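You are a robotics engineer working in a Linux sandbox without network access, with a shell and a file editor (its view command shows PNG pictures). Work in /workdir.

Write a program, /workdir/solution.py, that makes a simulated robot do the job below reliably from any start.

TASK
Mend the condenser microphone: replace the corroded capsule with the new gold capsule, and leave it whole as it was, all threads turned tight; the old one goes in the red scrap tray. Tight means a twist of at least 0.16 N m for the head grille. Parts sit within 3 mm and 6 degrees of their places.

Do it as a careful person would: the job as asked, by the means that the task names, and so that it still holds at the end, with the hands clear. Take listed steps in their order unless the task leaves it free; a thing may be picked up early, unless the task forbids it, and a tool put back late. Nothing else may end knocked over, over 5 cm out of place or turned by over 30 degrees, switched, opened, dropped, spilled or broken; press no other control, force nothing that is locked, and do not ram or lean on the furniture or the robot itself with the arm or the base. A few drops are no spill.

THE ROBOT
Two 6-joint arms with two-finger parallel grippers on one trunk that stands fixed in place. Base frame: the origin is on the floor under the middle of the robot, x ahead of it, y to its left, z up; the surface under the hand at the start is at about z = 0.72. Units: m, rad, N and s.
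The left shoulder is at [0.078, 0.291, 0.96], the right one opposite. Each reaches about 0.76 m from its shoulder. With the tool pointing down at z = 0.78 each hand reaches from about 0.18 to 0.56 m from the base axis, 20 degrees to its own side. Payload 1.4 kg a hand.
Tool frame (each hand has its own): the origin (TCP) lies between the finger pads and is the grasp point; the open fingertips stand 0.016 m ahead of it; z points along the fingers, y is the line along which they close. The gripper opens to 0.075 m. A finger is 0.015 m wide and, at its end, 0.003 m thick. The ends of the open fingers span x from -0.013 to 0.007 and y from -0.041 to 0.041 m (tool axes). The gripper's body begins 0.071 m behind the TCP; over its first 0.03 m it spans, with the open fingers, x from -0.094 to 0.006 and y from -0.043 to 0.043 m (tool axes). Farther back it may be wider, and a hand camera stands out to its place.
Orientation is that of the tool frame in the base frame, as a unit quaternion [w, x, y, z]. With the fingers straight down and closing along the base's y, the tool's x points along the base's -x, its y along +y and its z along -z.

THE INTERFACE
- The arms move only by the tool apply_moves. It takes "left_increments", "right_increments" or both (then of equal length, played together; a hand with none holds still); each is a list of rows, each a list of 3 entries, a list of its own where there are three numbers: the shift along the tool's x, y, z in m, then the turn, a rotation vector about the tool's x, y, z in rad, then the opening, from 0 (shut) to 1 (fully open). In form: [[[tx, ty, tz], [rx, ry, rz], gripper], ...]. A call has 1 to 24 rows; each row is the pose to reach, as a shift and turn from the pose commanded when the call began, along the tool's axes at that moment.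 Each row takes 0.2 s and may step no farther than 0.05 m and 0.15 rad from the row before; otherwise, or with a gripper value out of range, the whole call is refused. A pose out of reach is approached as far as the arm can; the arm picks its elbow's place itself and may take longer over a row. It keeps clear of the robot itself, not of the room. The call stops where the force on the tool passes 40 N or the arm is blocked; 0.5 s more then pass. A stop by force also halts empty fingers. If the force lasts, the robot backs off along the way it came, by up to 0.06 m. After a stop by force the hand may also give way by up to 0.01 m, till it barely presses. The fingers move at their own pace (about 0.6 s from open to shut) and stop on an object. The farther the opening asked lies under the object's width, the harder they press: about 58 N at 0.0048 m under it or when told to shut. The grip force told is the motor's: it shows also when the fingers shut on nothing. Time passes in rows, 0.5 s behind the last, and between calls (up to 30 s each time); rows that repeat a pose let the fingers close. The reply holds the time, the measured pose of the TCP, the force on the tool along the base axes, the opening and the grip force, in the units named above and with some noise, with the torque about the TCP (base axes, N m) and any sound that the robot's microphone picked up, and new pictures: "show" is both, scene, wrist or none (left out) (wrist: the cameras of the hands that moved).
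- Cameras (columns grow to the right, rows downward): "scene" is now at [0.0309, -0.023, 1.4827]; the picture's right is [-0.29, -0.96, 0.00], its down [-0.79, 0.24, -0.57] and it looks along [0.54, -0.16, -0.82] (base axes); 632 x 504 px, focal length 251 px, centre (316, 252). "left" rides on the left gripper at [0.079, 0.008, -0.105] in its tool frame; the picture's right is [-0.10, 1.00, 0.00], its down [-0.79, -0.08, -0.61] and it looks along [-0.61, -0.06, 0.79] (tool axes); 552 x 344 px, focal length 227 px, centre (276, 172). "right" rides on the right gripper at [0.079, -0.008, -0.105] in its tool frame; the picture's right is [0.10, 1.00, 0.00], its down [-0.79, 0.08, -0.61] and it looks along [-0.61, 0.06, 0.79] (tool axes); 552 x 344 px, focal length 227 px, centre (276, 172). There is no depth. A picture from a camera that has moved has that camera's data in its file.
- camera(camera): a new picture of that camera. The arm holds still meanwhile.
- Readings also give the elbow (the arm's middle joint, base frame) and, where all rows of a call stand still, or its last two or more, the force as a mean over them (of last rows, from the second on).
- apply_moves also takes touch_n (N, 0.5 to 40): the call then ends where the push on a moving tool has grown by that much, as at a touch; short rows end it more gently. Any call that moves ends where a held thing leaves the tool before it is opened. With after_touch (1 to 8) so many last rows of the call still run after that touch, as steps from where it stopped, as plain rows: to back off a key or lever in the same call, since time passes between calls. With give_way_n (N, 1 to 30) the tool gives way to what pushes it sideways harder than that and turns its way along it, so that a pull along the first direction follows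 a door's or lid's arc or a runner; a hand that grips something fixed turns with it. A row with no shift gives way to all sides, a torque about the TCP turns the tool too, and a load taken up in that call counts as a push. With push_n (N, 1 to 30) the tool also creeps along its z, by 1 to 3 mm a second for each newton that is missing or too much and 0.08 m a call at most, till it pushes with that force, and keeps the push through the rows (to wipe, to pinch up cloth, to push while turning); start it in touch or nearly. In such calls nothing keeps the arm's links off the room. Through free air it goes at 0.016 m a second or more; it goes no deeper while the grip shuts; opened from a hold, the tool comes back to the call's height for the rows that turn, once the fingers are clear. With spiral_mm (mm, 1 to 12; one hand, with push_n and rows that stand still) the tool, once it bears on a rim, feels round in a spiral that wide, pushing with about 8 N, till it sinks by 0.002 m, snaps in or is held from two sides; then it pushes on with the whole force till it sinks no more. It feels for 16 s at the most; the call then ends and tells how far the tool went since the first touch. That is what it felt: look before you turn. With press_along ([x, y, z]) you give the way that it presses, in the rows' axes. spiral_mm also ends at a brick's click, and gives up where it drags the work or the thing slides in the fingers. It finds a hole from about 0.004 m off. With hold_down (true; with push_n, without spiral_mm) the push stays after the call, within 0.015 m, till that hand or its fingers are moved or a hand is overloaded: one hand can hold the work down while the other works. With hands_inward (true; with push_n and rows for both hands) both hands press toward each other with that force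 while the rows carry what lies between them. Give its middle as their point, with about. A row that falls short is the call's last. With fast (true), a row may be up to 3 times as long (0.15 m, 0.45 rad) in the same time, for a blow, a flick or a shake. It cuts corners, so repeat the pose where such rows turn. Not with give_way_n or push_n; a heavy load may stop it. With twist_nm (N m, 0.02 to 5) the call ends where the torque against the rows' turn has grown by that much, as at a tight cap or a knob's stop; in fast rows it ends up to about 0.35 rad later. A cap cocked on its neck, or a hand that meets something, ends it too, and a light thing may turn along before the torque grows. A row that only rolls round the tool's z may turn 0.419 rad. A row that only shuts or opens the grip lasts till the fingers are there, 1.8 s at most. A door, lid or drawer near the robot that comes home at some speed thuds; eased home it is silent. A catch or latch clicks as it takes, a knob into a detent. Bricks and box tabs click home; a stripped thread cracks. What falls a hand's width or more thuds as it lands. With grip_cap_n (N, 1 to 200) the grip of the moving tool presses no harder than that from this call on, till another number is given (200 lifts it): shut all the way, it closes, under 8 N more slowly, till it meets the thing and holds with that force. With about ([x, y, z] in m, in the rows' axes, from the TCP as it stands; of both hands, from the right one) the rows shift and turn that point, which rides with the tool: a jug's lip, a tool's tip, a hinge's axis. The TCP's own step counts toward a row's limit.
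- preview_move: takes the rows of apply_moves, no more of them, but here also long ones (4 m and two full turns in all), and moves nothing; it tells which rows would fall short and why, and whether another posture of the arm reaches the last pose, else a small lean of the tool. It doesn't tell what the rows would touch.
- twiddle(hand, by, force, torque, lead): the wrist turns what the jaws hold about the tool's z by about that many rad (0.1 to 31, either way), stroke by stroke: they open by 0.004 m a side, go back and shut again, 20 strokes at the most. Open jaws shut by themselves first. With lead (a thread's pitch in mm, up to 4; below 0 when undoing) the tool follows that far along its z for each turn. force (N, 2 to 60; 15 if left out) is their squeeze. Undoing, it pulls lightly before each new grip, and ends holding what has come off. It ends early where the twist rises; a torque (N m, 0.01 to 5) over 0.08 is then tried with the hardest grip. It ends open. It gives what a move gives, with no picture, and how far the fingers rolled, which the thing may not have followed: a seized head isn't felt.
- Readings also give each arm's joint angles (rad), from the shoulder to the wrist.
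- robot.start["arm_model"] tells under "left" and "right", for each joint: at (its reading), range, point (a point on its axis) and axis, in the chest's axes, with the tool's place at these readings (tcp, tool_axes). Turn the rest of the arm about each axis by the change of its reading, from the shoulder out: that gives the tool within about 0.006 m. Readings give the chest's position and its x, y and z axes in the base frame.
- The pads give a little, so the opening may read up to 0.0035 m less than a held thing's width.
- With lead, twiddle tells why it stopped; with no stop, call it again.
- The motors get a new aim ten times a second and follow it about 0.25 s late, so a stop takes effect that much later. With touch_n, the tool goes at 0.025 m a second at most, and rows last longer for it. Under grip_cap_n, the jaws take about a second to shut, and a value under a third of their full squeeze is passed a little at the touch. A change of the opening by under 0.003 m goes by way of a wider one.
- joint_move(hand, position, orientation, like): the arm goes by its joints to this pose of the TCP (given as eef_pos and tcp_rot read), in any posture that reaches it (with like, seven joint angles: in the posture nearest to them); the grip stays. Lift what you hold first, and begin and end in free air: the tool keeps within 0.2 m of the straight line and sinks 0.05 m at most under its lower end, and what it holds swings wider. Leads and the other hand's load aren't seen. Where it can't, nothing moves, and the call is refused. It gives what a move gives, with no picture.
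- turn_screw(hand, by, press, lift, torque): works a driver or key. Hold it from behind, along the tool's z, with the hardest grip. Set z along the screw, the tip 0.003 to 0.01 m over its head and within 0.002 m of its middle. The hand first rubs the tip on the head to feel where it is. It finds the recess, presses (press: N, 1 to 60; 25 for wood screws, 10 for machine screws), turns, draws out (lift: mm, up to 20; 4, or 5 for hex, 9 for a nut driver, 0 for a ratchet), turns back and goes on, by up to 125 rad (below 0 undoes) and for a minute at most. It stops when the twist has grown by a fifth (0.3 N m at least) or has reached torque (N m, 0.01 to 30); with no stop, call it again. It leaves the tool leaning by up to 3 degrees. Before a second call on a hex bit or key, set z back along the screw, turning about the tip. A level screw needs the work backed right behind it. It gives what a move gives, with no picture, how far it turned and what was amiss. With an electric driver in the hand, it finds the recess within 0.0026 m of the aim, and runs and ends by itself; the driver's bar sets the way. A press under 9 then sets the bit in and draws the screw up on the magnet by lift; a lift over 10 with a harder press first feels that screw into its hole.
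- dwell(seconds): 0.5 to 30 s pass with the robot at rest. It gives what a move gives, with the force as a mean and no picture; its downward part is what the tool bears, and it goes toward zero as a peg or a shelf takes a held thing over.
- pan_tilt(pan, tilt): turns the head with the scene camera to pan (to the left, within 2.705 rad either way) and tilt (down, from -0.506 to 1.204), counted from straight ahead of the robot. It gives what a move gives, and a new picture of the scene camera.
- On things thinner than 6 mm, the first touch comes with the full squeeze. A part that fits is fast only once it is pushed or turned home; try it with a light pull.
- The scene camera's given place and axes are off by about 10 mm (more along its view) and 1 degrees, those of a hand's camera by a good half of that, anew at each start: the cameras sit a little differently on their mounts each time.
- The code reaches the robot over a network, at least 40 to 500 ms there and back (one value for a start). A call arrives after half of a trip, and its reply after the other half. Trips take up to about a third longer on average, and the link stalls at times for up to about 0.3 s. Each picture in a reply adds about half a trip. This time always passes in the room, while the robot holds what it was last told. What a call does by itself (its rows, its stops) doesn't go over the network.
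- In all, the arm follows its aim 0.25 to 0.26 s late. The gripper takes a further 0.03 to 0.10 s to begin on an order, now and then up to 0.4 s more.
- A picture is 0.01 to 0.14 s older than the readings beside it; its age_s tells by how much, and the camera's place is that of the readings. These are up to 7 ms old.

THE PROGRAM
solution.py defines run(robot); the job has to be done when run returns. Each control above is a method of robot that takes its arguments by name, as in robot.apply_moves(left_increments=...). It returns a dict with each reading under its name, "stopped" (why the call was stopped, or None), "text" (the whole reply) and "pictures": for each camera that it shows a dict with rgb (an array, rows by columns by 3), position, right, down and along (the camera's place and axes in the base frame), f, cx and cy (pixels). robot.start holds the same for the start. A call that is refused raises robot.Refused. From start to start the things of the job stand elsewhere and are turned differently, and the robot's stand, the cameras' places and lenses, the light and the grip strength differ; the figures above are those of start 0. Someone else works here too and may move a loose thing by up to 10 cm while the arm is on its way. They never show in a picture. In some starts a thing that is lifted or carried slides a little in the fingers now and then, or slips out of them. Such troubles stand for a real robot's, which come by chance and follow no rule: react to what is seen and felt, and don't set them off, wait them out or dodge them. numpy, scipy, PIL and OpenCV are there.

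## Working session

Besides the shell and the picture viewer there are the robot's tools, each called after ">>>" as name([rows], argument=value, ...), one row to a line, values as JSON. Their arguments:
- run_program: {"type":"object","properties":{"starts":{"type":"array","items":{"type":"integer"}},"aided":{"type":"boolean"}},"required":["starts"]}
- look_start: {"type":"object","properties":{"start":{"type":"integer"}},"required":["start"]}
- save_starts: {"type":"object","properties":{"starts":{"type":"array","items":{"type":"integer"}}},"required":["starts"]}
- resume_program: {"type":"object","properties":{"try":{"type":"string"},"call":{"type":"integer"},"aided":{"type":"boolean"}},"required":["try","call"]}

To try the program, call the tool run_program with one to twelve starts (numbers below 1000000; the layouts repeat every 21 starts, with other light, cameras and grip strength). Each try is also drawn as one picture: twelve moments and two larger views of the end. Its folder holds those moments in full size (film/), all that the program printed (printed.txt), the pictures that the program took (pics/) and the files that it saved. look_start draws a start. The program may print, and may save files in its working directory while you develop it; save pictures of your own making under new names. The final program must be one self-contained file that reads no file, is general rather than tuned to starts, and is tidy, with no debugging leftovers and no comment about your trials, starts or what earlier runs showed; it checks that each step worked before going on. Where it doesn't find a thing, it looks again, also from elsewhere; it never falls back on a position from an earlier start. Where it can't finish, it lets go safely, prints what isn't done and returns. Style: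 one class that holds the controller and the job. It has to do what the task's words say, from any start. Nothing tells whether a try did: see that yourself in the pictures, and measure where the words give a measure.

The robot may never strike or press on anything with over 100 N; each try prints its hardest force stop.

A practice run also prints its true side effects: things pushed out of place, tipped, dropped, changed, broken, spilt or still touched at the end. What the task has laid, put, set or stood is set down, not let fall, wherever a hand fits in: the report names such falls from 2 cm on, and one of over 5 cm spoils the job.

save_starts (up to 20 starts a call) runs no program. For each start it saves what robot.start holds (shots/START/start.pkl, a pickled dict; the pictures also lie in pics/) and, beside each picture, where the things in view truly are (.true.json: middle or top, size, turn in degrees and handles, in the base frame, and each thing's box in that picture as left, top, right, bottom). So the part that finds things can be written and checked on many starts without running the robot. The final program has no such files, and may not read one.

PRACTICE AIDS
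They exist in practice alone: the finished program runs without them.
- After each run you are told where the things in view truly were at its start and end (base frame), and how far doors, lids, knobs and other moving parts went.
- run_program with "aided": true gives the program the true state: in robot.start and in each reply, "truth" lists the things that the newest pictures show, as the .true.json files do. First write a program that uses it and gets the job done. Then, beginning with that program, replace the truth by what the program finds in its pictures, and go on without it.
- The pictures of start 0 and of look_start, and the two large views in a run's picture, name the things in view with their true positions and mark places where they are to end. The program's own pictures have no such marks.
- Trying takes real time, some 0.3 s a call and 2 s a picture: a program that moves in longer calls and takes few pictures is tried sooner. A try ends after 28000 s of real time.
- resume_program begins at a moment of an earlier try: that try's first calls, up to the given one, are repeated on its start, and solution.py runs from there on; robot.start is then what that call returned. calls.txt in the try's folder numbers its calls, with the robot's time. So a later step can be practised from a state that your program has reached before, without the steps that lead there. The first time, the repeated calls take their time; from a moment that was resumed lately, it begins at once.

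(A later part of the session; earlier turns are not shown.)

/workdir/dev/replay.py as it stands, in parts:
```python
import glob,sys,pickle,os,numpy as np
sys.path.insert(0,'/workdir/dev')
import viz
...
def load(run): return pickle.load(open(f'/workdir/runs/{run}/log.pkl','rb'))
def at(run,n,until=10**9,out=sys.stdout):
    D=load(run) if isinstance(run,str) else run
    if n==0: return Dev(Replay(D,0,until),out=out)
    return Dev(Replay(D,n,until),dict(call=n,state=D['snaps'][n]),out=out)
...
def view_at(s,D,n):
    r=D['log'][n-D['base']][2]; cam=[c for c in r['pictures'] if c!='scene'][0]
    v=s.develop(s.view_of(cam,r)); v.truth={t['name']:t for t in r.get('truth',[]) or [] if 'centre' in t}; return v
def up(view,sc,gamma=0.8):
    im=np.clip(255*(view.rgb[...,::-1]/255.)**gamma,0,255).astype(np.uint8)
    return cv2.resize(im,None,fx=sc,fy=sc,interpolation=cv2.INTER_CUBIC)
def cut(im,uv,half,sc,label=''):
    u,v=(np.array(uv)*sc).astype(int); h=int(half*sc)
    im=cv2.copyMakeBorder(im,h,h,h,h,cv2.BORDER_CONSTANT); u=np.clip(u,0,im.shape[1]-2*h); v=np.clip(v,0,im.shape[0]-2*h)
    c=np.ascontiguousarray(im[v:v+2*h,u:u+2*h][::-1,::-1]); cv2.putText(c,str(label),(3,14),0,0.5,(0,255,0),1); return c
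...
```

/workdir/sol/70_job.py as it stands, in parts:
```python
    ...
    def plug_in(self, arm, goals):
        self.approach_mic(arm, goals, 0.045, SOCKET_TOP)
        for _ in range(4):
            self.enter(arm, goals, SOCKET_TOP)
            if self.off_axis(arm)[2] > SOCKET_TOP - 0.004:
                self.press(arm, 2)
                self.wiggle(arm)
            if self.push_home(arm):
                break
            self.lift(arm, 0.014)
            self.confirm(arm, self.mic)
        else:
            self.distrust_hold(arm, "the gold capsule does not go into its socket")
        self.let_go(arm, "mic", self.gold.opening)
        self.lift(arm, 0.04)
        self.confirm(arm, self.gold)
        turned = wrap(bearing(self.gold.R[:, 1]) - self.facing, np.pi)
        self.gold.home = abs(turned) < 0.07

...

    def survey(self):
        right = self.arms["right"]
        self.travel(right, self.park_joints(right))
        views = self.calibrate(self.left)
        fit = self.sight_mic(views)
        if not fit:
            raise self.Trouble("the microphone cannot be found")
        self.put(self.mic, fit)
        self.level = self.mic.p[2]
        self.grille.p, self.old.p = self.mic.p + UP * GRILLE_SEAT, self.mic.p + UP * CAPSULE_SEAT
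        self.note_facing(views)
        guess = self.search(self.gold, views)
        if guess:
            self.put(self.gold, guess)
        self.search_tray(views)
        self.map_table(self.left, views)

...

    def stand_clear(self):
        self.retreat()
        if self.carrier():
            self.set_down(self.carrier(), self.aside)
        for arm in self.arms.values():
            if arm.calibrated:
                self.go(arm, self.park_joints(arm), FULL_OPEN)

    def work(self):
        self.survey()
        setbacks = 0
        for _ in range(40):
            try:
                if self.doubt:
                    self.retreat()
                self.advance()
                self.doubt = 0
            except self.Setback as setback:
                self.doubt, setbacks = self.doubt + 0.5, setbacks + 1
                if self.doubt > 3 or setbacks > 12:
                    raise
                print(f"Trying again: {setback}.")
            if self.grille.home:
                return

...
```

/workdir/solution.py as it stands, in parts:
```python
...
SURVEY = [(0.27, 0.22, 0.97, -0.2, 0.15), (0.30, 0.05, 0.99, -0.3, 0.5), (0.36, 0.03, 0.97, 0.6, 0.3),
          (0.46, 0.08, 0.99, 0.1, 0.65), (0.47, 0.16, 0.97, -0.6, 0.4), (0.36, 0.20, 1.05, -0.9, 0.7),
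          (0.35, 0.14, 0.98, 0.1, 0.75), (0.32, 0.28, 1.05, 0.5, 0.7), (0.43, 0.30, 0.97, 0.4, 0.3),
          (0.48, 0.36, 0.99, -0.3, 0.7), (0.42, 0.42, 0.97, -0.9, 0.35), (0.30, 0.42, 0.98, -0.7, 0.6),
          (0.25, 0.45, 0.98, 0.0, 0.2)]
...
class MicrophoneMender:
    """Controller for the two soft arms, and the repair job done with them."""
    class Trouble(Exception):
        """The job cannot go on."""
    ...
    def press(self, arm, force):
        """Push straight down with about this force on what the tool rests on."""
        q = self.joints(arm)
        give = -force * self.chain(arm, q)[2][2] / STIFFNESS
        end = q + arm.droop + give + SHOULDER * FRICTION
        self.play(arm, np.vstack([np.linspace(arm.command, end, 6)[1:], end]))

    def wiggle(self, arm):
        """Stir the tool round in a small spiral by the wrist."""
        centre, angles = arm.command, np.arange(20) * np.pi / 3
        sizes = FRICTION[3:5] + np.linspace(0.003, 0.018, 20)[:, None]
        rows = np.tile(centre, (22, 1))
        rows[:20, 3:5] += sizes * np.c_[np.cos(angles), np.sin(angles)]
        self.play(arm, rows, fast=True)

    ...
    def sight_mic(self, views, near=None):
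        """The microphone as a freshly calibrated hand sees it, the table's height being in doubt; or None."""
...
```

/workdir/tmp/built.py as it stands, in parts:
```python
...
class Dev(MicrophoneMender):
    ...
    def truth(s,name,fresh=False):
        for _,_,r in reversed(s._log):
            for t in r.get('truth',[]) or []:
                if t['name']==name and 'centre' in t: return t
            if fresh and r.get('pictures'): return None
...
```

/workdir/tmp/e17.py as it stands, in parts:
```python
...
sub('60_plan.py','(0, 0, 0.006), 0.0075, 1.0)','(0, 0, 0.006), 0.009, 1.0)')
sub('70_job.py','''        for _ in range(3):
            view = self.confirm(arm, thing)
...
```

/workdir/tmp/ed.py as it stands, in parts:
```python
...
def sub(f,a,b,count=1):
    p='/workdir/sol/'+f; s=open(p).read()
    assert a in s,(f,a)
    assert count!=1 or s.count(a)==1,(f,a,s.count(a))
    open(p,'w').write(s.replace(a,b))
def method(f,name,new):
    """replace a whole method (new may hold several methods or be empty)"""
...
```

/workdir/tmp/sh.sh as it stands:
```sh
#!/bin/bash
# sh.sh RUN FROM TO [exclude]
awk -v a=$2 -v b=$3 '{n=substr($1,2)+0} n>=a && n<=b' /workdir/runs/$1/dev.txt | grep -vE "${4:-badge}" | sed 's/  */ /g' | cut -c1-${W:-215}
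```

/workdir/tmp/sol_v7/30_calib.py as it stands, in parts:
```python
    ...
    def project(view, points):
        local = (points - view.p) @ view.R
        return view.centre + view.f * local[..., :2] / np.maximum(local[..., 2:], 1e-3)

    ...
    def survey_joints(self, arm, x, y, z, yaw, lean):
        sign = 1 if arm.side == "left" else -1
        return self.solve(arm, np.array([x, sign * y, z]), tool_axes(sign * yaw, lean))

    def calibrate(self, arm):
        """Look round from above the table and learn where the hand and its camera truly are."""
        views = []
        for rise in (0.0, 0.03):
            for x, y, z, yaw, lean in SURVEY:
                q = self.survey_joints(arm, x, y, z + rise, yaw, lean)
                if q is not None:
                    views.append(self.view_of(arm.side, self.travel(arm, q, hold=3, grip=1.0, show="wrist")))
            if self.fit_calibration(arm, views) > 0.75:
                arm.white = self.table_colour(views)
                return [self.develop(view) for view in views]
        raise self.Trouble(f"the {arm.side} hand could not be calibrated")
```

```bash
cd /workdir; for r in 103 107 49 120 111 106 124; do echo "--- $r"; grep -E "ADVANCE|!!|comes_free|stopped|heard|tighten" runs/035_start$r/dev.txt | sed 's/  */ /g; s/np.True_/True/g' | cut -c1-170; done
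```

```text
--- 103
[14 t=45] == ADVANCE [('micr', 'table', False), ('gril', 'thread', False), ('corr', 'mic', False), ('gold', 'table', False)] cpu 16
[69 t=222] comes_free 6.5 True p [0.4525 0.1168 0.8498] z [ 0.008 0.003 -1. ] dq [ -2 -36 -3 33 -1 -14] roll -0.03 F [6.4, -3.5, -0.7] w 0.0491
[71 t=226] == ADVANCE [('micr', 'table', False), ('gril', 'hand', False), ('corr', 'mic', False), ('gold', 'table', False)] cpu 20
[80 t=246] == ADVANCE [('micr', 'table', False), ('gril', 'table', False), ('corr', 'mic', False), ('gold', 'table', False)] cpu 21
[87 t=266] > apply_moves heard: pop
[99 t=291] == ADVANCE [('micr', 'table', False), ('gril', 'table', False), ('corr', 'tray', True), ('gold', 'table', False)] cpu 25
[120 t=352] > apply_moves heard: snap
[124 t=358] == ADVANCE [('micr', 'table', False), ('gril', 'table', False), ('corr', 'tray', True), ('gold', 'mic', True)] cpu 29
[151 t=431] comes_free 4.5 True p [0.5092 0.1362 0.8573] z [-0.003 -0.018 -1. ] dq [ -2 -45 -7 19 2 9] roll -1.611 F [3.0, -1.0, -1.8] w 0.0493
[155 t=446] > apply_moves heard: pop
[172 t=486] comes_free 4.5 False p [0.5109 0.1341 0.84 ] z [-0.033 -0.018 -0.999] dq [ -2 -13 -9 -2 -1 11] roll -1.609 F [-0.7, 0.1, -3.3] w 0.0493
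[174 t=488] == ADVANCE [('micr', 'table', False), ('gril', 'thread', False), ('corr', 'tray', True), ('gold', 'mic', True)] cpu 34
[194 t=538] comes_free 6.5 True p [0.4493 0.1177 0.8543] z [-0.001 -0.002 -1. ] dq [ -1 -49 -2 20 -1 -13] roll -0.033 F [3.6, -1.6, -2.1] w 0.0493
[196 t=542] == ADVANCE [('micr', 'table', False), ('gril', 'hand', False), ('corr', 'tray', True), ('gold', 'mic', np.False_)] cpu 35
[205 t=563] == ADVANCE [('micr', 'table', False), ('gril', 'table', False), ('corr', 'tray', True), ('gold', 'mic', np.False_)] cpu 37
[225 t=617] > apply_moves heard: snap
[229 t=623] == ADVANCE [('micr', 'table', False), ('gril', 'table', False), ('corr', 'tray', True), ('gold', 'mic', True)] cpu 40
[255 t=687] comes_free 4.5 False p [0.511 0.1332 0.8426] z [-0.023 -0.001 -1. ] dq [-2 -5 -9 -4 -1 12] roll -1.611 F [0.7, 0.3, -2.7] w 0.0494
[257 t=690] == ADVANCE [('micr', 'table', False), ('gril', 'thread', False), ('corr', 'tray', True), ('gold', 'mic', True)] cpu 44
[286 t=789] > apply_moves stopped in row 11 (left hand): the torque grew by the amount asked; the commanded pose is now the measured one
[302 t=806] tighten True p [0.4504 0.0916 0.8387] z [ 0.006 -0.022 -1. ] dq [-1 -8 -6 0 0 -3] roll 0.466 F [-0.9, 0.8, -0.2] w 0.0493
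--- 107
[14 t=41] == ADVANCE [('micr', 'table', False), ('gril', 'thread', False), ('corr', 'mic', False), ('gold', 'table', False)] cpu 14
[54 t=151] comes_free 6.5 True p [0.4379 0.1447 0.857 ] z [ 0.003 0.007 -1. ] dq [ 1 -39 -2 19 -1 -12] roll -0.034 F [3.7, -1.8, -2.3] w 0.049
[56 t=154] == ADVANCE [('micr', 'table', False), ('gril', 'hand', False), ('corr', 'mic', False), ('gold', 'table', False)] cpu 16
[65 t=172] == ADVANCE [('micr', 'table', False), ('gril', 'table', False), ('corr', 'mic', False), ('gold', 'table', False)] cpu 17
[74 t=197] > apply_moves heard: pop
[85 t=217] == ADVANCE [('micr', 'table', False), ('gril', 'table', False), ('corr', 'tray', True), ('gold', 'table', False)] cpu 21
[112 t=293] > apply_moves heard: snap
[116 t=298] == ADVANCE [('micr', 'table', False), ('gril', 'table', False), ('corr', 'tray', True), ('gold', 'mic', True)] cpu 25
[127 t=324] !! Setback the grille cannot be put down as it is held
[127 t=324] == ADVANCE [('micr', 'table', False), ('gril', 'hand', False), ('corr', 'tray', True), ('gold', 'mic', True)] cpu 28
[135 t=341] == ADVANCE [('micr', 'table', False), ('gril', 'table', False), ('corr', 'tray', True), ('gold', 'mic', True)] cpu 29
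[162 t=400] comes_free 4.5 False p [0.477 0.1679 0.8447] z [-0.016 0.002 -1. ] dq [ -2 -11 -8 -2 2 17] roll -1.07 F [-4.2, 1.0, -5.6] w 0.0493
[164 t=403] == ADVANCE [('micr', 'table', False), ('gril', 'thread', False), ('corr', 'tray', True), ('gold', 'mic', True)] cpu 32
[194 t=499] > apply_moves stopped in row 11 (left hand): the torque grew by the amount asked; the commanded pose is now the measured one
[210 t=513] tighten True p [0.4368 0.1196 0.8429] z [-0.006 -0.017 -1. ] dq [-2 -3 0 -4 -3 -5] roll 0.482 F [-1.0, -1.1, 0.9] w 0.049
--- 49
[14 t=43] == ADVANCE [('micr', 'table', False), ('gril', 'thread', False), ('corr', 'mic', False), ('gold', 'table', False)] cpu 12
[54 t=158] comes_free 6.5 True p [0.3994 0.1813 0.8543] z [-0.012 -0.004 -1. ] dq [ 0 -36 -5 18 1 -12] roll -0.033 F [2.4, -0.9, -2.2] w 0.049
[55 t=161] > apply_moves stopped in row 9 (left hand): the held thing left the tool; the commanded pose is now the measured one
[55 t=161] !! Setback the grille slipped out of the fingers
[57 t=168] == ADVANCE [('micr', 'table', False), ('gril', 'lost', False), ('corr', 'mic', False), ('gold', 'table', False)] cpu 13
[67 t=196] > apply_moves stopped in row 11 (left hand): the held thing left the tool; the commanded pose is now the measured one
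[67 t=196] !! Setback the grille slipped out of the fingers
[69 t=202] == ADVANCE [('micr', 'table', False), ('gril', 'lost', False), ('corr', 'mic', False), ('gold', 'table', False)] cpu 20
[88 t=249] == ADVANCE [('micr', 'table', False), ('gril', 'table', False), ('corr', 'mic', False), ('gold', 'table', False)] cpu 29
[96 t=274] > apply_moves heard: pop
[108 t=297] == ADVANCE [('micr', 'table', False), ('gril', 'table', False), ('corr', 'tray', True), ('gold', 'table', False)] cpu 33
[130 t=360] > apply_moves heard: snap
[134 t=366] == ADVANCE [('micr', 'table', False), ('gril', 'table', False), ('corr', 'tray', True), ('gold', 'mic', True)] cpu 36
[145 t=397] > apply_moves stopped in row 11 (left hand): the held thing left the tool; the commanded pose is now the measured one
[145 t=397] !! Setback the grille slipped out of the fingers
[147 t=403] == ADVANCE [('micr', 'table', False), ('gril', 'lost', False), ('corr', 'tray', True), ('gold', 'mic', True)] cpu 38
[168 t=473] !! Setback the grille is not where it was
[170 t=479] == ADVANCE [('micr', 'table', False), ('gril', 'lost', False), ('corr', 'tray', True), ('gold', 'mic', True)] cpu 62
[206 t=578] comes_free 4.5 False p [0.4692 0.1973 0.8459] z [-0.012 0.003 -1. ] dq [ -1 -13 -2 -4 -1 15] roll -1.916 F [-0.9, 0.6, -3.7] w 0.0494
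[208 t=581] == ADVANCE [('micr', 'table', False), ('gril', 'thread', False), ('corr', 'tray', True), ('gold', 'mic', True)] cpu 78
[236 t=666] > apply_moves stopped in row 12 (left hand): the torque grew by the amount asked; the commanded pose is now the measured one
[254 t=684] tighten True p [0.3987 0.161 0.8417] z [-0.003 -0.015 -1. ] dq [ -2 -10 -3 0 1 -2] roll 0.356 F [-0.2, -0.5, -0.1] w 0.0492
--- 120
[14 t=47] == ADVANCE [('micr', 'table', False), ('gril', 'thread', False), ('corr', 'mic', False), ('gold', 'table', False)] cpu 11
[68 t=201] comes_free 6.5 True p [0.4788 0.203 0.854 ] z [-0.012 0.01 -1. ] dq [ 0 -40 -9 12 -1 -11] roll -0.028 F [4.5, -0.8, -2.3] w 0.0492
[70 t=205] == ADVANCE [('micr', 'table', False), ('gril', 'hand', False), ('corr', 'mic', False), ('gold', 'table', False)] cpu 14
[79 t=225] == ADVANCE [('micr', 'table', False), ('gril', 'table', False), ('corr', 'mic', False), ('gold', 'table', False)] cpu 16
[90 t=271] > apply_moves heard: pop
[100 t=292] == ADVANCE [('micr', 'table', False), ('gril', 'table', False), ('corr', 'table', False), ('gold', 'table', False)] cpu 26
[138 t=416] == ADVANCE [('micr', 'table', False), ('gril', 'table', False), ('corr', 'tray', True), ('gold', 'table', False)] cpu 41
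[164 t=493] > apply_moves heard: snap
[168 t=499] == ADVANCE [('micr', 'table', False), ('gril', 'table', False), ('corr', 'tray', True), ('gold', 'mic', True)] cpu 45
[196 t=576] comes_free 4.5 False p [0.5513 0.2246 0.843 ] z [-0.021 -0.013 -1. ] dq [ 1 -10 -10 2 -3 11] roll -1.913 F [3.5, -0.2, -2.8] w 0.0495
[198 t=579] == ADVANCE [('micr', 'table', False), ('gril', 'thread', False), ('corr', 'tray', True), ('gold', 'mic', True)] cpu 49
[229 t=683] > apply_moves stopped in row 10 (left hand): the torque grew by the amount asked; the commanded pose is now the measured one
[247 t=703] tighten True p [0.4881 0.19 0.839 ] z [ 0.013 -0.016 -1. ] dq [ 1 -2 -6 1 2 0] roll 0.16 F [-3.6, -0.8, -0.7] w 0.0495
--- 111
[14 t=42] == ADVANCE [('micr', 'table', False), ('gril', 'thread', False), ('corr', 'mic', False), ('gold', 'table', False)] cpu 10
[53 t=146] comes_free 6.5 True p [0.4366 0.1284 0.8552] z [ 0.006 0.008 -1. ] dq [ -1 -37 -5 22 -2 -12] roll -0.03 F [2.4, -0.8, -3.2] w 0.049
[55 t=150] == ADVANCE [('micr', 'table', False), ('gril', 'hand', False), ('corr', 'mic', False), ('gold', 'table', False)] cpu 12
[64 t=168] == ADVANCE [('micr', 'table', False), ('gril', 'table', False), ('corr', 'mic', False), ('gold', 'table', False)] cpu 13
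[88 t=253] > apply_moves heard: pop
[99 t=273] == ADVANCE [('micr', 'table', False), ('gril', 'table', False), ('corr', 'tray', True), ('gold', 'table', False)] cpu 33
[122 t=344] > apply_moves heard: snap
[126 t=349] == ADVANCE [('micr', 'table', False), ('gril', 'table', False), ('corr', 'tray', True), ('gold', 'mic', True)] cpu 37
[154 t=413] comes_free 4.5 False p [0.4911 0.1493 0.8458] z [-0.002 0.015 -1. ] dq [ 0 -11 -3 -2 -1 12] roll -1.41 F [0.4, 0.4, -2.8] w 0.0493
[156 t=416] == ADVANCE [('micr', 'table', False), ('gril', 'thread', False), ('corr', 'tray', True), ('gold', 'mic', True)] cpu 42
[183 t=499] > apply_moves stopped in row 13 (left hand): the torque grew by the amount asked; the commanded pose is now the measured one
[201 t=514] tighten True p [0.4332 0.1049 0.8419] z [-0.008 -0.019 -1. ] dq [ 0 -11 -1 -2 0 -5] roll 0.435 F [0.1, -1.8, 0.3] w 0.049
--- 106
[14 t=48] == ADVANCE [('micr', 'table', False), ('gril', 'thread', False), ('corr', 'mic', False), ('gold', 'table', False)] cpu 13
[55 t=178] comes_free 6.5 True p [0.4238 0.2778 0.8505] z [ 0.002 0.014 -1. ] dq [ -1 -38 -3 17 -2 -13] roll -0.033 F [4.5, 0.6, -1.7] w 0.0494
[57 t=182] == ADVANCE [('micr', 'table', False), ('gril', 'hand', False), ('corr', 'mic', False), ('gold', 'table', False)] cpu 16
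[66 t=203] == ADVANCE [('micr', 'table', False), ('gril', 'table', False), ('corr', 'mic', False), ('gold', 'table', False)] cpu 17
[74 t=226] > apply_moves heard: pop
[85 t=250] == ADVANCE [('micr', 'table', False), ('gril', 'table', False), ('corr', 'tray', True), ('gold', 'table', False)] cpu 21
[106 t=315] > apply_moves heard: snap
[110 t=322] == ADVANCE [('micr', 'table', False), ('gril', 'table', False), ('corr', 'tray', True), ('gold', 'mic', True)] cpu 24
[136 t=387] comes_free 4.5 False p [0.4896 0.3143 0.8436] z [-0.016 0.008 -1. ] dq [ 1 -4 -11 3 2 13] roll -1.923 F [-0.3, 0.3, -3.0] w 0.0492
[138 t=390] == ADVANCE [('micr', 'table', False), ('gril', 'thread', False), ('corr', 'tray', True), ('gold', 'mic', True)] cpu 28
[166 t=486] > apply_moves stopped in row 9 (left hand): the torque grew by the amount asked; the commanded pose is now the measured one
[182 t=504] tighten True p [0.4289 0.2634 0.8387] z [-0.002 -0.02 -1. ] dq [-1 -6 -6 -1 2 -5] roll 0.234 F [-3.9, 0.4, 0.2] w 0.0492
--- 124
[14 t=45] == ADVANCE [('micr', 'table', False), ('gril', 'thread', False), ('corr', 'mic', False), ('gold', 'table', False)] cpu 16
[68 t=207] comes_free 6.5 True p [0.4477 0.1194 0.8504] z [-0.013 0.01 -1. ] dq [ 0 -46 -5 21 -1 -10] roll -0.03 F [3.9, -2.2, -2.5] w 0.0492
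[70 t=211] == ADVANCE [('micr', 'table', False), ('gril', 'hand', False), ('corr', 'mic', False), ('gold', 'table', False)] cpu 19
[79 t=231] == ADVANCE [('micr', 'table', False), ('gril', 'table', False), ('corr', 'mic', False), ('gold', 'table', False)] cpu 20
[90 t=265] > apply_moves heard: pop
[101 t=287] == ADVANCE [('micr', 'table', False), ('gril', 'table', False), ('corr', 'tray', True), ('gold', 'table', False)] cpu 25
[119 t=338] > apply_moves heard: snap
[123 t=344] == ADVANCE [('micr', 'table', False), ('gril', 'table', False), ('corr', 'tray', True), ('gold', 'mic', True)] cpu 28
[125 t=350] !! Setback the grille is not where it was
[127 t=357] == ADVANCE [('micr', 'table', False), ('gril', 'table', False), ('corr', 'tray', True), ('gold', 'mic', True)] cpu 30
[154 t=422] comes_free 4.5 False p [0.5117 0.138 0.843 ] z [-0.004 0.008 -1. ] dq [ 0 -11 -4 -5 -2 13] roll -1.602 F [-2.2, 1.3, -2.8] w 0.049
[156 t=425] == ADVANCE [('micr', 'table', False), ('gril', 'thread', False), ('corr', 'tray', True), ('gold', 'mic', True)] cpu 33
[185 t=522] > apply_moves stopped in row 9 (left hand): the torque grew by the amount asked; the commanded pose is now the measured one
[201 t=539] tighten True p [0.4478 0.0913 0.842 ] z [ 0.004 -0.021 -1. ] dq [-1 -9 0 -4 2 -2] roll 0.522 F [-0.8, 0.2, 0.7] w 0.0493
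```

```bash
cd /workdir; for r in runs/035_*; do echo "$r: $(grep 'rider gold' $r/dev.txt | tail -1 | sed 's/  */ /g' | cut -c1-150) | $(grep 'track microphone' $r/dev.txt | grep -o 'y-[0-9.]* t' | tr '\n' ' ' | awk '{print $1, $(NF-1)}')"; done; cat runs/035_start49/printed.txt
```

```text
runs/035_start103: [229 t=623] rider gold capsule True sup 0.85 rel [ 0.2 -0. 137.7] T[0.499, 0.095, 0.85] y110.0 t0 d[-6.2 0.9 -3.9] yaw110 tilt1.4 | y-71.0 y-77.0
runs/035_start106: [110 t=322] rider gold capsule True sup 0.85 rel [ 0.4 0. 137.3] T[0.478, 0.271, 0.85] y92.0 t0 d[-5.5 2. -3.5] yaw93 tilt0.8 | y-90.0 y-91.0
runs/035_start107: [116 t=298] rider gold capsule True sup 0.72 rel [ -0.1 -0.1 137.8] T[0.483, 0.125, 0.85] y43.0 t0 d[-1.9 -2.5 -0.4] yaw43 tilt1.1 | y-139.0 y-140.0
runs/035_start111: [126 t=349] rider gold capsule True sup 0.78 rel [ 0. 0.1 136.9] T[0.476, 0.101, 0.85] y122.0 t0 d[ 2.5 6.4 -1.5] yaw-59 tilt1.0 | y-58.0 y-62.0
runs/035_start116: [112 t=320] rider gold capsule True sup 0.84 rel [ 0.2 0.1 137.8] T[0.519, 0.149, 0.85] y123.0 t0 d[ 0.9 -4.2 -2.1] yaw124 tilt1.1 | y-58.0 y-63.0
runs/035_start120: [168 t=499] rider gold capsule True sup 0.78 rel [ 0.2 -0. 137.4] T[0.514, 0.188, 0.85] y-103.0 t0 d[14.2 2.3 -2.3] yaw80 tilt0.6 | y-103.0 y-106.0
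runs/035_start121: [114 t=320] rider gold capsule True sup 0.85 rel [ 0.2 -0.1 137.6] T[0.512, 0.148, 0.85] y-99.0 t0 d[-14.8 -1.5 4.4] yaw81 tilt0.7 | y-99.0 y-102.0
runs/035_start122: [113 t=292] rider gold capsule True sup 0.84 rel [ 0.1 0.2 137.8] T[0.499, 0.106, 0.85] y-45.0 t0 d[ 9.8 -3.5 -2.1] yaw136 tilt0.9 | y-47.0 y-47.0
runs/035_start123: [117 t=324] rider gold capsule True sup 0.81 rel [ -0. -0. 138.] T[0.501, 0.271, 0.85] y120.0 t0 d[-14.9 -2.2 -0.1] yaw120 tilt1.6 | y-61.0 y-68.0
runs/035_start124: [123 t=344] rider gold capsule True sup 0.81 rel [ 0.2 -0. 137.8] T[0.498, 0.096, 0.85] y114.0 t0 d[-6.8 0.3 -2.5] yaw114 tilt1.1 | y-71.0 y-70.0
runs/035_start49: [134 t=366] rider gold capsule True sup 0.81 rel [ 0. -0. 138.1] T[0.428, 0.168, 0.85] y-85.0 t0 d[15.2 -4.1 0.4] yaw95 tilt1.2 | y-85.0 y-94.0
runs/035_start99: [158 t=435] rider gold capsule True sup 0.81 rel [ 0. 0. 137.8] T[0.514, 0.189, 0.85] y-103.0 t0 d[15.5 -0.4 -3.2] yaw77 tilt0.8 | y-103.0 y-105.0
Trying again: the grille slipped out of the fingers.
Trying again: the grille slipped out of the fingers.
Trying again: the grille slipped out of the fingers.
Trying again: the grille is not where it was.
The corroded capsule is in the scrap tray.
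The gold capsule is seated.
The grille is screwed back on tight.
```

```bash
cd /workdir; W=230 tmp/sh.sh 035_start103 124 174; echo; W=230 tmp/sh.sh 035_start107 116 130
```

```text
[124 t=358] track microphone True sup 0.91 moved [-0.5 -0.8 0.9] T[0.499, 0.095, 0.777] y-69.0 t0 d[-7.3 0.2 -4.6] yaw-0 tilt0.8
[124 t=358] rider gold capsule True sup 0.80 rel [ 0.2 0.1 137.8] T[0.499, 0.095, 0.85] y110.0 t0 d[-6.2 0.4 -3.7] yaw111 tilt1.1
[124 t=358] == ADVANCE [('micr', 'table', False), ('gril', 'table', False), ('corr', 'tray', True), ('gold', 'mic', np.True_)] cpu 29
[124 t=358] plan left grille on_boss (np.float64(0.64), array([-0.044, 0. , -0.009]), array([ 0., 0., -1.])) 0.2s
[124 t=358] pick left grille 
[125 t=363] go 0.075 p [0.3304 0.0586 0.8152] z [-0.027 0.03 -0.999] dq [ 5 -37 13 -24 -16 -18] roll -0.008 F [4.5, -3.1, -1.0] w 0.0746
[126 t=364] track grille True sup 0.76 moved [ 0.9 -1.5 -0.4] T[0.371, 0.023, 0.753] y12.0 t0 d[-10.3 -1.2 -1.3] yaw-22 tilt1.3
[127 t=368] come_down 0.075 p [0.3338 0.0517 0.7492] z [-0. -0.008 -1. ] dq [ 2 4 -6 0 -13 -9] roll -0.016 F [-1.1, 0.4, -0.2] w 0.0746
[128 t=368] track grille True sup 0.80 moved [ 0.4 -0. -2.2] T[0.371, 0.023, 0.753] y12.0 t0 d[-9.9 -1.2 -3.5] yaw-22 tilt1.7
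[130 t=379] settle 0.0018 2 miss [ 0.1 0. -0.3] p [0.3293 0.0525 0.7418] z [-0.026 0.001 -1. ] dq [ -1 -3 -10 7 -1 0] roll -0.028 F [1.5, -0.9, -0.6] w 0.0746
[131 t=380] track grille True sup 0.59 moved [ 1.1 -0.5 -0.1] T[0.371, 0.023, 0.753] y12.0 t0 d[-8.8 -1.7 -3.6] yaw-22 tilt2.0
[132 t=383] grasp grille p [0.3292 0.0533 0.7417] z [-0.027 0.002 -1. ] dq [ 0 -3 -11 6 -1 0] roll -0.028 F [0.2, -0.6, -0.3] w 0.0494
[133 t=386] lift 0.075 p [0.33 0.0533 0.8136] z [-0.033 0.01 -0.999] dq [ 0 -21 5 -2 -2 3] roll -0.031 F [2.6, -1.6, -1.5] w 0.0494
[134 t=387] hold grille sup 0.81 [-45.2 -0.3 -8.1] up [-0.015 -0.005 -1. ] T[0.37, 0.023, 0.825] y12.0 t1 d[-7.7 -1.6 -4.7] yaw-22 tilt2.7
[134 t=387] put_on left 
[134 t=387] approach_mic left 0.075 0.105
[135 t=392] go p [0.455 0.1164 0.9244] z [ 0.032 -0.026 -0.999] dq [-11 13 -12 14 -6 -15] roll -0.132 F [-7.4, 3.1, -3.2] w 0.0494
[136 t=393] hold grille sup 0.79 [-45.4 -0.3 -7.9] up [-0.017 -0.002 -1. ] T[0.496, 0.09, 0.942] y23.0 t4 d[-3.4 1.4 -7.7] yaw-11 tilt1.4
[136 t=393] track microphone True sup 0.81 moved [-2.6 1.2 1. ] T[0.499, 0.095, 0.777] y-69.0 t0 d[-9.5 1.5 -3.6] yaw-0 tilt1.2
[137 t=397] come_down 0.057 p [0.4505 0.1204 0.8597] z [-0.007 -0.011 -1. ] dq [ -9 4 -19 4 -5 -9] roll -0.14 F [-4.3, 2.2, -1.6] w 0.0494
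[137 t=397] enter left 0.105
[139 t=407] settle 0.002 2 miss [ 0.8 -0.8 2.7] p [0.4549 0.122 0.8533] z [ 0.003 -0.02 -1. ] dq [ -2 -20 -10 -1 0 2] roll -0.15 F [0.3, -0.4, -2.2] w 0.0494
[140 t=408] hold grille sup 0.80 [-45.3 -0.3 -7.8] up [-0.021 -0. -1. ] T[0.497, 0.096, 0.869] y22.0 t2 d[-4.7 0.7 -7.2] yaw-11 tilt0.9
[140 t=408] track microphone True sup 0.91 moved [ 1.6 -1. 0.2] T[0.499, 0.095, 0.777] y-69.0 t0 d[-8.3 0.9 -3.4] yaw-0 tilt1.0
[141 t=414] trim 0.105 foot [ 2.1 -0.9 112. ] miss [ 0.3 -0. ] p [0.4563 0.1212 0.8536] z [ 0.009 -0.023 -1. ] dq [ -2 -20 -8 -1 0 2] roll -0.15 F [1.5, -2.2, -1.7] w 0.0493
[142 t=416] lower 0.013 foot [ -0.2 -0.7 104.9] p [0.4544 0.1213 0.8473] z [-0.005 -0.016 -1. ] dq [-4 24 -9 -1 -1 2] roll -0.15 F [-4.5, 1.9, -0.6] w 0.0493
[143 t=418] press 5 foot [ -1.3 -0.2 100.1] p [0.4534 0.1216 0.8429] z [-0.014 -0.013 -1. ] dq [ -2 27 2 -14 -1 2] roll -0.15 F [-0.8, 0.5, 0.9] w 0.0493
[144 t=420] press 3 foot [-1.4 -0.1 99.7] p [0.4533 0.1217 0.8425] z [-0.015 -0.012 -1. ] dq [ -2 24 -2 -11 -2 2] roll -0.15 F [-0.8, 0.9, 0.2] w 0.0493
[145 t=423] screw -1.6483 p [0.5102 0.1361 0.8411] z [-0.013 -0.012 -1. ] dq [ -3 24 -4 -8 -3 -44] roll -1.604 F [-3.4, 0.9, 0.2] w 0.0493
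[151 t=431] comes_free 4.5 True p [0.5092 0.1362 0.8573] z [-0.003 -0.018 -1. ] dq [ -2 -45 -7 19 2 9] roll -1.611 F [3.0, -1.0, -1.8] w 0.0493
[152 t=434] enter left 0.105
[153 t=439] settle 0.002 2 miss [-1.2 0.8 0.5] p [0.4575 0.1203 0.8552] z [ 0.026 -0.032 -0.999] dq [ -3 -21 -5 1 -1 0] roll -0.148 F [4.4, -2.4, -1.5] w 0.0493
[154 t=440] hold grille sup 0.79 [-42.8 0. -10.7] up [ 0.004 -0.006 -1. ] T[0.5, 0.095, 0.872] y23.0 t5 d[-4.9 0.1 -7.3] yaw-11 tilt2.5
[154 t=440] track microphone True sup 0.93 moved [ 0.5 -0.3 -0.6] T[0.499, 0.095, 0.777] y-69.0 t0 d[-7.8 0.5 -4. ] yaw-0 tilt0.9
[155 t=446] > apply_moves heard: pop
[155 t=446] settle 0.002 2 miss [ 0.6 -0.5 -2. ] p [0.458 0.1195 0.8553] z [ 0.001 -0.022 -1. ] dq [ -3 -12 -12 -1 -3 2] roll -0.15 F [-4.1, 1.8, -2.3] w 0.0493
[156 t=447] hold grille sup 0.81 [-42.6 0. -10.7] up [-0.01 -0.005 -1. ] T[0.501, 0.094, 0.871] y22.0 t3 d[-5.2 0. -7.3] yaw-11 tilt0.7
[156 t=447] track microphone True sup 0.92 moved [-0.8 -0.2 -0.6] T[0.499, 0.095, 0.777] y-69.0 t0 d[-8.5 0.2 -4.6] yaw-0 tilt1.0
[158 t=458] trim 0.105 foot [ 3.2 -2.1 118.6] miss [-0.11 -0.36] p [0.4593 0.1177 0.8561] z [ 0.005 -0.032 -0.999] dq [ -2 -12 -8 0 -1 2] roll -0.15 F [0.1, -0.1, -0.5] w 0.0493
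[159 t=461] lower 0.0196 foot [ -1.1 0.2 102.1] p [0.4554 0.1196 0.8412] z [-0.026 -0.015 -1. ] dq [ -3 21 -10 1 -3 2] roll -0.15 F [-2.6, 1.7, -1.6] w 0.0494
[160 t=463] press 5 foot [ -0.5 0.3 101.4] p [0.456 0.1197 0.8404] z [-0.026 -0.016 -1. ] dq [ -2 37 4 -16 -2 2] roll -0.15 F [-0.6, 0.3, 4.9] w 0.0494
[161 t=465] press 2 foot [ -0.4 0.4 101.7] p [0.4561 0.1198 0.8408] z [-0.025 -0.017 -1. ] dq [-2 22 -4 -8 -1 2] roll -0.15 F [-2.2, 0.6, 2.1] w 0.0494
[162 t=470] wiggle foot [ -0.4 0.5 102. ] p [0.4561 0.1198 0.841 ] z [-0.026 -0.016 -1. ] dq [ -2 21 -2 -10 -2 2] roll -0.15 F [-3.3, 1.6, 1.1] w 0.0494
[163 t=472] press 5 foot [ -0.6 0.1 101.5] p [0.456 0.1195 0.8405] z [-0.026 -0.016 -1. ] dq [ -4 37 4 -19 -3 1] roll -0.15 F [1.2, -0.2, 5.3] w 0.0494
[164 t=474] press 3 foot [ -0.8 0.1 101.6] p [0.4558 0.1195 0.8407] z [-0.026 -0.015 -1. ] dq [ -3 27 -2 -12 -3 1] roll -0.15 F [-6.4, 2.3, 1.9] w 0.0494
[165 t=477] screw -1.6487 p [0.5104 0.1341 0.8387] z [-0.034 -0.016 -0.999] dq [ -3 27 -2 -19 1 -49] roll -1.6 F [-4.9, 2.8, 1.2] w 0.0493
[172 t=486] comes_free 4.5 False p [0.5109 0.1341 0.84 ] z [-0.033 -0.018 -0.999] dq [ -2 -13 -9 -2 -1 11] roll -1.609 F [-0.7, 0.1, -3.3] w 0.0493
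[174 t=488] let_go thread 0.075 p [0.5124 0.1336 0.8417] z [-0.029 -0.02 -0.999] dq [ -2 -15 -3 -2 -1 2] roll -1.609 F [-2.9, 1.7, -1.5] w 0.075
[174 t=488] == ADVANCE [('micr', 'table', False), ('gril', 'thread', False), ('corr', 'tray', True), ('gold', 'mic', np.True_)] cpu 34
[174 t=488] unscrew
[174 t=488] straddle left

[116 t=298] track microphone True sup 0.78 moved [-0.9 -1.3 -0.8] T[0.483, 0.125, 0.777] y-137.0 t0 d[-2.5 -2.8 -1.2] yaw-0 tilt0.6
[116 t=298] rider gold capsule True sup 0.72 rel [ -0.1 -0.1 137.8] T[0.483, 0.125, 0.85] y43.0 t0 d[-1.9 -2.5 -0.4] yaw43 tilt1.1
[116 t=298] == ADVANCE [('micr', 'table', False), ('gril', 'table', False), ('corr', 'tray', True), ('gold', 'mic', np.True_)] cpu 25
[116 t=298] plan left grille on_boss (np.float64(0.68), array([-0.044, 0. , -0.009]), array([ 0., 0., -1.])) 0.2s
[116 t=298] pick left grille 
[117 t=302] go 0.075 p [0.3333 0.0379 0.8332] z [ 0.018 0.001 -1. ] dq [ 6 18 9 -21 -18 18] roll -0.003 F [0.7, 1.5, 1.8] w 0.075
[118 t=303] track grille True sup 0.75 moved [-0.4 -0.9 -1.3] T[0.362, 0.005, 0.753] y-60.0 t0 d[-5.4 -1.3 0.6] yaw-22 tilt1.1
[119 t=306] come_down 0.075 p [0.3287 0.0374 0.7484] z [-0.005 0.007 -1. ] dq [ 3 3 -6 -6 -14 9] roll 0.007 F [-1.0, 2.1, 1.5] w 0.075
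[120 t=307] track grille True sup 0.78 moved [ 0.8 -0.6 -1. ] T[0.362, 0.005, 0.753] y-60.0 t0 d[-4.6 -1.9 -0.4] yaw-22 tilt1.1
[121 t=312] settle 0.0018 2 miss [-0.2 -1.4 0.8] p [0.3261 0.0353 0.7434] z [-0.019 0. -1. ] dq [ 1 -6 -8 1 0 3] roll 0.012 F [-0.9, 0.2, 0.3] w 0.075
[122 t=313] track grille True sup 0.78 moved [ 1.6 1.4 -0.2] T[0.362, 0.005, 0.753] y-60.0 t0 d[-2.9 -0.6 -0.6] yaw-22 tilt1.1
[123 t=315] grasp grille p [0.3261 0.0351 0.7436] z [-0.019 0.001 -1. ] dq [ 1 -7 -7 -1 0 3] roll 0.012 F [-2.6, 1.7, 0.6] w 0.0491
[124 t=318] lift 0.075 p [0.3277 0.0347 0.8148] z [-0.017 -0.002 -1. ] dq [ 2 -15 -8 12 1 4] roll 0.01 F [0.9, -0.9, -1.1] w 0.0491
[125 t=319] hold grille sup 0.92 [-44.8 -0.2 -9.5] up [-0.001 -0.005 -1. ] T[0.362, 0.004, 0.825] y-60.0 t0 d[-2.3 -0.8 -1.3] yaw-22 tilt0.8
[125 t=319] put_on left 
[125 t=319] approach_mic left 0.075 0.105
[126 t=324] go p [0.4386 0.1128 0.9265] z [ 0.022 -0.018 -1. ] dq [ -4 22 -32 28 -2 17] roll 0.586 F [-5.8, 2.5, -3.1] w 0.048
[127 t=324] hold grille sup 0.83 [-50.2 -0.2 -7.2] up [-0.069 0.006 -0.998] T[0.488, 0.12, 0.939] y-10.0 t2 d[-0. 1.6 -4.2] yaw33 tilt3.3
[127 t=324] track microphone True sup 0.85 moved [-1.3 4. -0.7] T[0.483, 0.125, 0.777] y-137.0 t0 d[-3.5 1. -2. ] yaw-0 tilt0.9
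[127 t=324] !! Setback the grille cannot be put down as it is held
[127 t=324] retreat
[127 t=324] == ADVANCE [('micr', 'table', False), ('gril', 'hand', False), ('corr', 'tray', True), ('gold', 'mic', np.True_)] cpu 28
[127 t=324] set_down left 
[128 t=329] go p [0.3256 0.0311 0.807 ] z [ 0.051 -0.064 -0.997] dq [ 3 16 11 -26 15 -21] roll 0.033 F [-0.4, 0.5, 1.4] w 0.048
[128 t=329] land left table
[129 t=332] come_down 0.045 p [0.3237 0.0326 0.7506] z [ 0.046 -0.053 -0.998] dq [ -2 0 -1 -9 10 -14] roll 0.026 F [-1.8, 1.5, -0.7] w 0.048
[130 t=333] hold grille sup 0.72 [-50. -0.6 -7.4] up [-0.07 0.014 -0.997] T[0.362, 0.0, 0.763] y-64.0 t2 d[-3.3 -2.4 -1.5] yaw-22 tilt1.1
```

```bash
cd /workdir; cat > tmp/g5.py <<'E'
import sys; sys.path.insert(0,'/workdir/dev')
from replay import *
ims=[]
for run,n in (('035_start103',229),('035_start107',116),('035_start116',112),('035_start120',168),('035_start121',114),('035_start49',134)):
    D=load(run); s=at(D,n,out=open(os.devnull,'w')); v=view_at(s,D,n)
    ims.append(cut(up(v,6,0.7),s.project(v,s.gold.p),32,6,f"{run[4:]} cap {v.truth['gold capsule']['yaw']} body {v.truth['microphone body']['yaw']}"))
cv2.imwrite('/workdir/tmp/a.png',np.vstack([np.hstack(ims[:3]),np.hstack(ims[3:])]))
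im=cv2.imread('/workdir/start0/pics/000_scene.png'); print(im.shape)
E
python tmp/g5.py; ls tmp/*.png | head -40
```

```text
(504, 632, 3)
tmp/a.png
tmp/b.png
tmp/m.png
tmp/m0.png
tmp/m12.png
tmp/m18.png
tmp/m6.png
```

View /workdir/tmp/a.png

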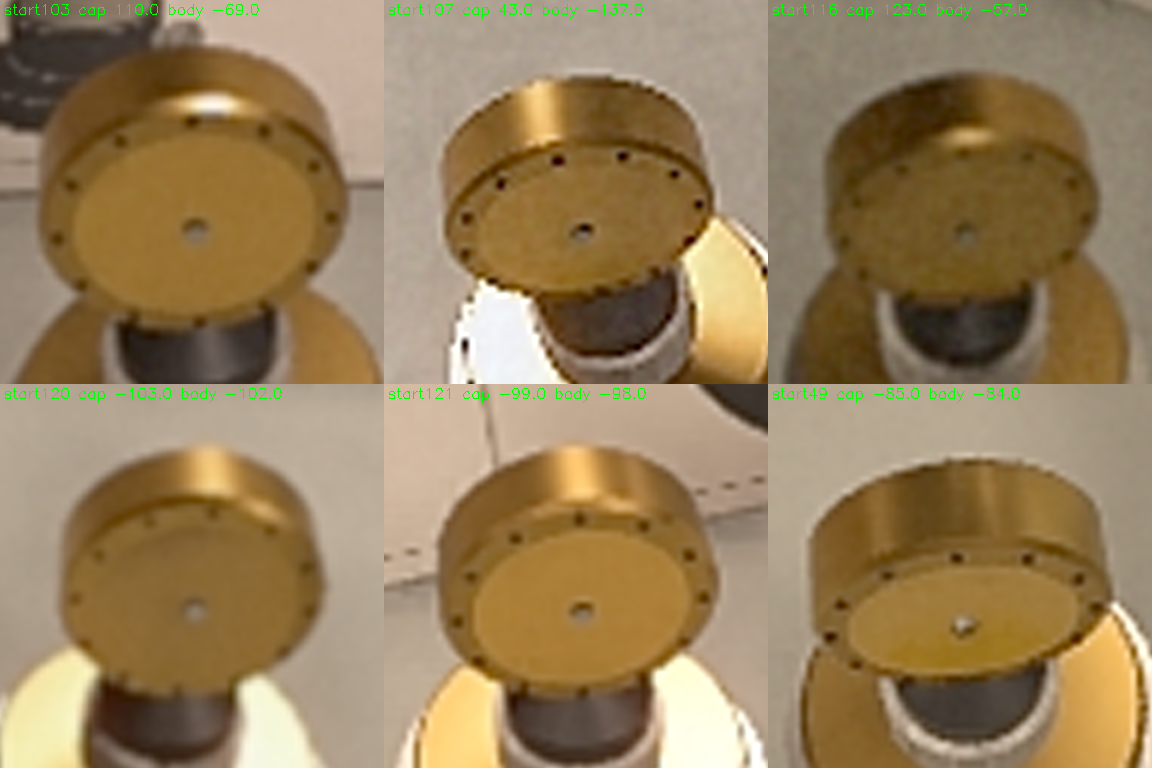

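```bash
cd /workdir; cat > tmp/e18.py <<'E'
import sys; sys.path.insert(0,'/workdir/tmp')
from ed import *
sub('70_job.py','''                self.wiggle(arm)
                self.press(arm, 5)
            self.press(arm, 3)
''','''                self.wiggle(arm)
                self.press(arm, 5)
            self.press(arm, 5)
''')
sub('70_job.py','''        views = self.calibrate(self.left)
        fit = self.sight_mic(views)
        if not fit:
            raise self.Trouble("the microphone cannot be found")
''','''        for rise in (0.0, 0.04):
            views = self.calibrate(self.left, rise)
            fit = self.sight_mic(views)
            if fit:
                break
        else:
            raise self.Trouble("the microphone cannot be found")
''')
sub('70_job.py','''    def survey(self):
''','''    def survey(self):
        """Calibrate the left hand, and find the things and the free room on the table from its pictures."""
''')
sub('30_calib.py','''    def calibrate(self, arm):''','''    def calibrate(self, arm, rise=0.0):''')
sub('30_calib.py','''        for rise in (0.0, 0.03):
            for x, y, z, yaw, lean in SURVEY:
                q = self.survey_joints(arm, x, y, z + rise, yaw, lean)''','''        for higher in (rise, rise + 0.03):
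            for x, y, z, yaw, lean in SURVEY:
                q = self.survey_joints(arm, x, y, z + higher, yaw, lean)''')
sub('70_job.py','''    def stand_clear(self):
''','''    def stand_clear(self):
        """Put down whatever is still held, and park the arms."""
''')
sub('70_job.py','''    def work(self):
''','''    def work(self):
        """Do the job step by step, trying again after setbacks."""
''')
method('70_job.py','mend','''
    def completes(self, step):
        try:
            step()
        except (self.Trouble, self.robot.Refused, ValueError) as trouble:
            print(f"Stopping: {trouble}.")
            return False
        return True

    def mend(self):
        self.completes(self.work)
        if not any(self.completes(self.stand_clear) for _ in range(3)):
            print("Not done: the hands are not clear.")
        for thing, task in ((self.old, "in the scrap tray"), (self.gold, "seated"), (self.grille, "screwed back on tight")):
            print(f"The {thing.name} is {task}." if thing.home else f"Not done: the {thing.name} is not {task}.")
''')
E
python tmp/e18.py
cat > dev/final.sh <<'E'
#!/bin/bash
cd /workdir; { cat sol/*.py; printf '\n\ndef run(robot):\n    MicrophoneMender(robot).mend()\n'; } > solution.py
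python -c "import ast;ast.parse(open('solution.py').read())"
E
chmod +x dev/final.sh; dev/final.sh; tail -25 solution.py; python -m pyflakes solution.py; awk 'length>130' solution.py | wc -l; python - <<'E'
import ast,re,numpy as np
from scipy.spatial import cKDTree
print(cKDTree(np.zeros((0,2))).query(np.zeros((2,2,2)))[0])
src=open('/workdir/solution.py').read(); t=ast.parse(src)
for n in ast.walk(t):
    if isinstance(n,ast.FunctionDef) and len(re.findall(r'\b'+n.name+r'\b',src))<2: print('unused def',n.name)
for n in t.body:
    if isinstance(n,ast.Assign):
        for x in ast.walk(n.targets[0]):
            if isinstance(x,ast.Name) and len(re.findall(r'\b'+x.id+r'\b',src))<2: print('unused',x.id)
print([n.name for n in ast.walk(t) if isinstance(n,ast.FunctionDef) and not ast.get_docstring(n) and n.end_lineno-n.lineno>7])
print(re.findall(r'truth|open\(|pickle|debug|trial',src))
E
```

```text
                self.doubt, setbacks = self.doubt + 0.5, setbacks + 1
                if self.doubt > 3 or setbacks > 12:
                    raise
                print(f"Trying again: {setback}.")
            if self.grille.home:
                return

    def completes(self, step):
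        try:
            step()
        except (self.Trouble, self.robot.Refused, ValueError) as trouble:
            print(f"Stopping: {trouble}.")
            return False
        return True

    def mend(self):
        self.completes(self.work)
        if not any(self.completes(self.stand_clear) for _ in range(3)):
            print("Not done: the hands are not clear.")
        for thing, task in ((self.old, "in the scrap tray"), (self.gold, "seated"), (self.grille, "screwed back on tight")):
            print(f"The {thing.name} is {task}." if thing.home else f"Not done: the {thing.name} is not {task}.")


def run(robot):
    MicrophoneMender(robot).mend()
9
[[inf inf]
 [inf inf]]
unused def run
unused def __init__
['__init__', 'make_arm', 'make_shape', 'obstacles', 'scrap', 'plug_in', 'unscrew', 'misses']
[]
python3.13: No module named pyflakes
```

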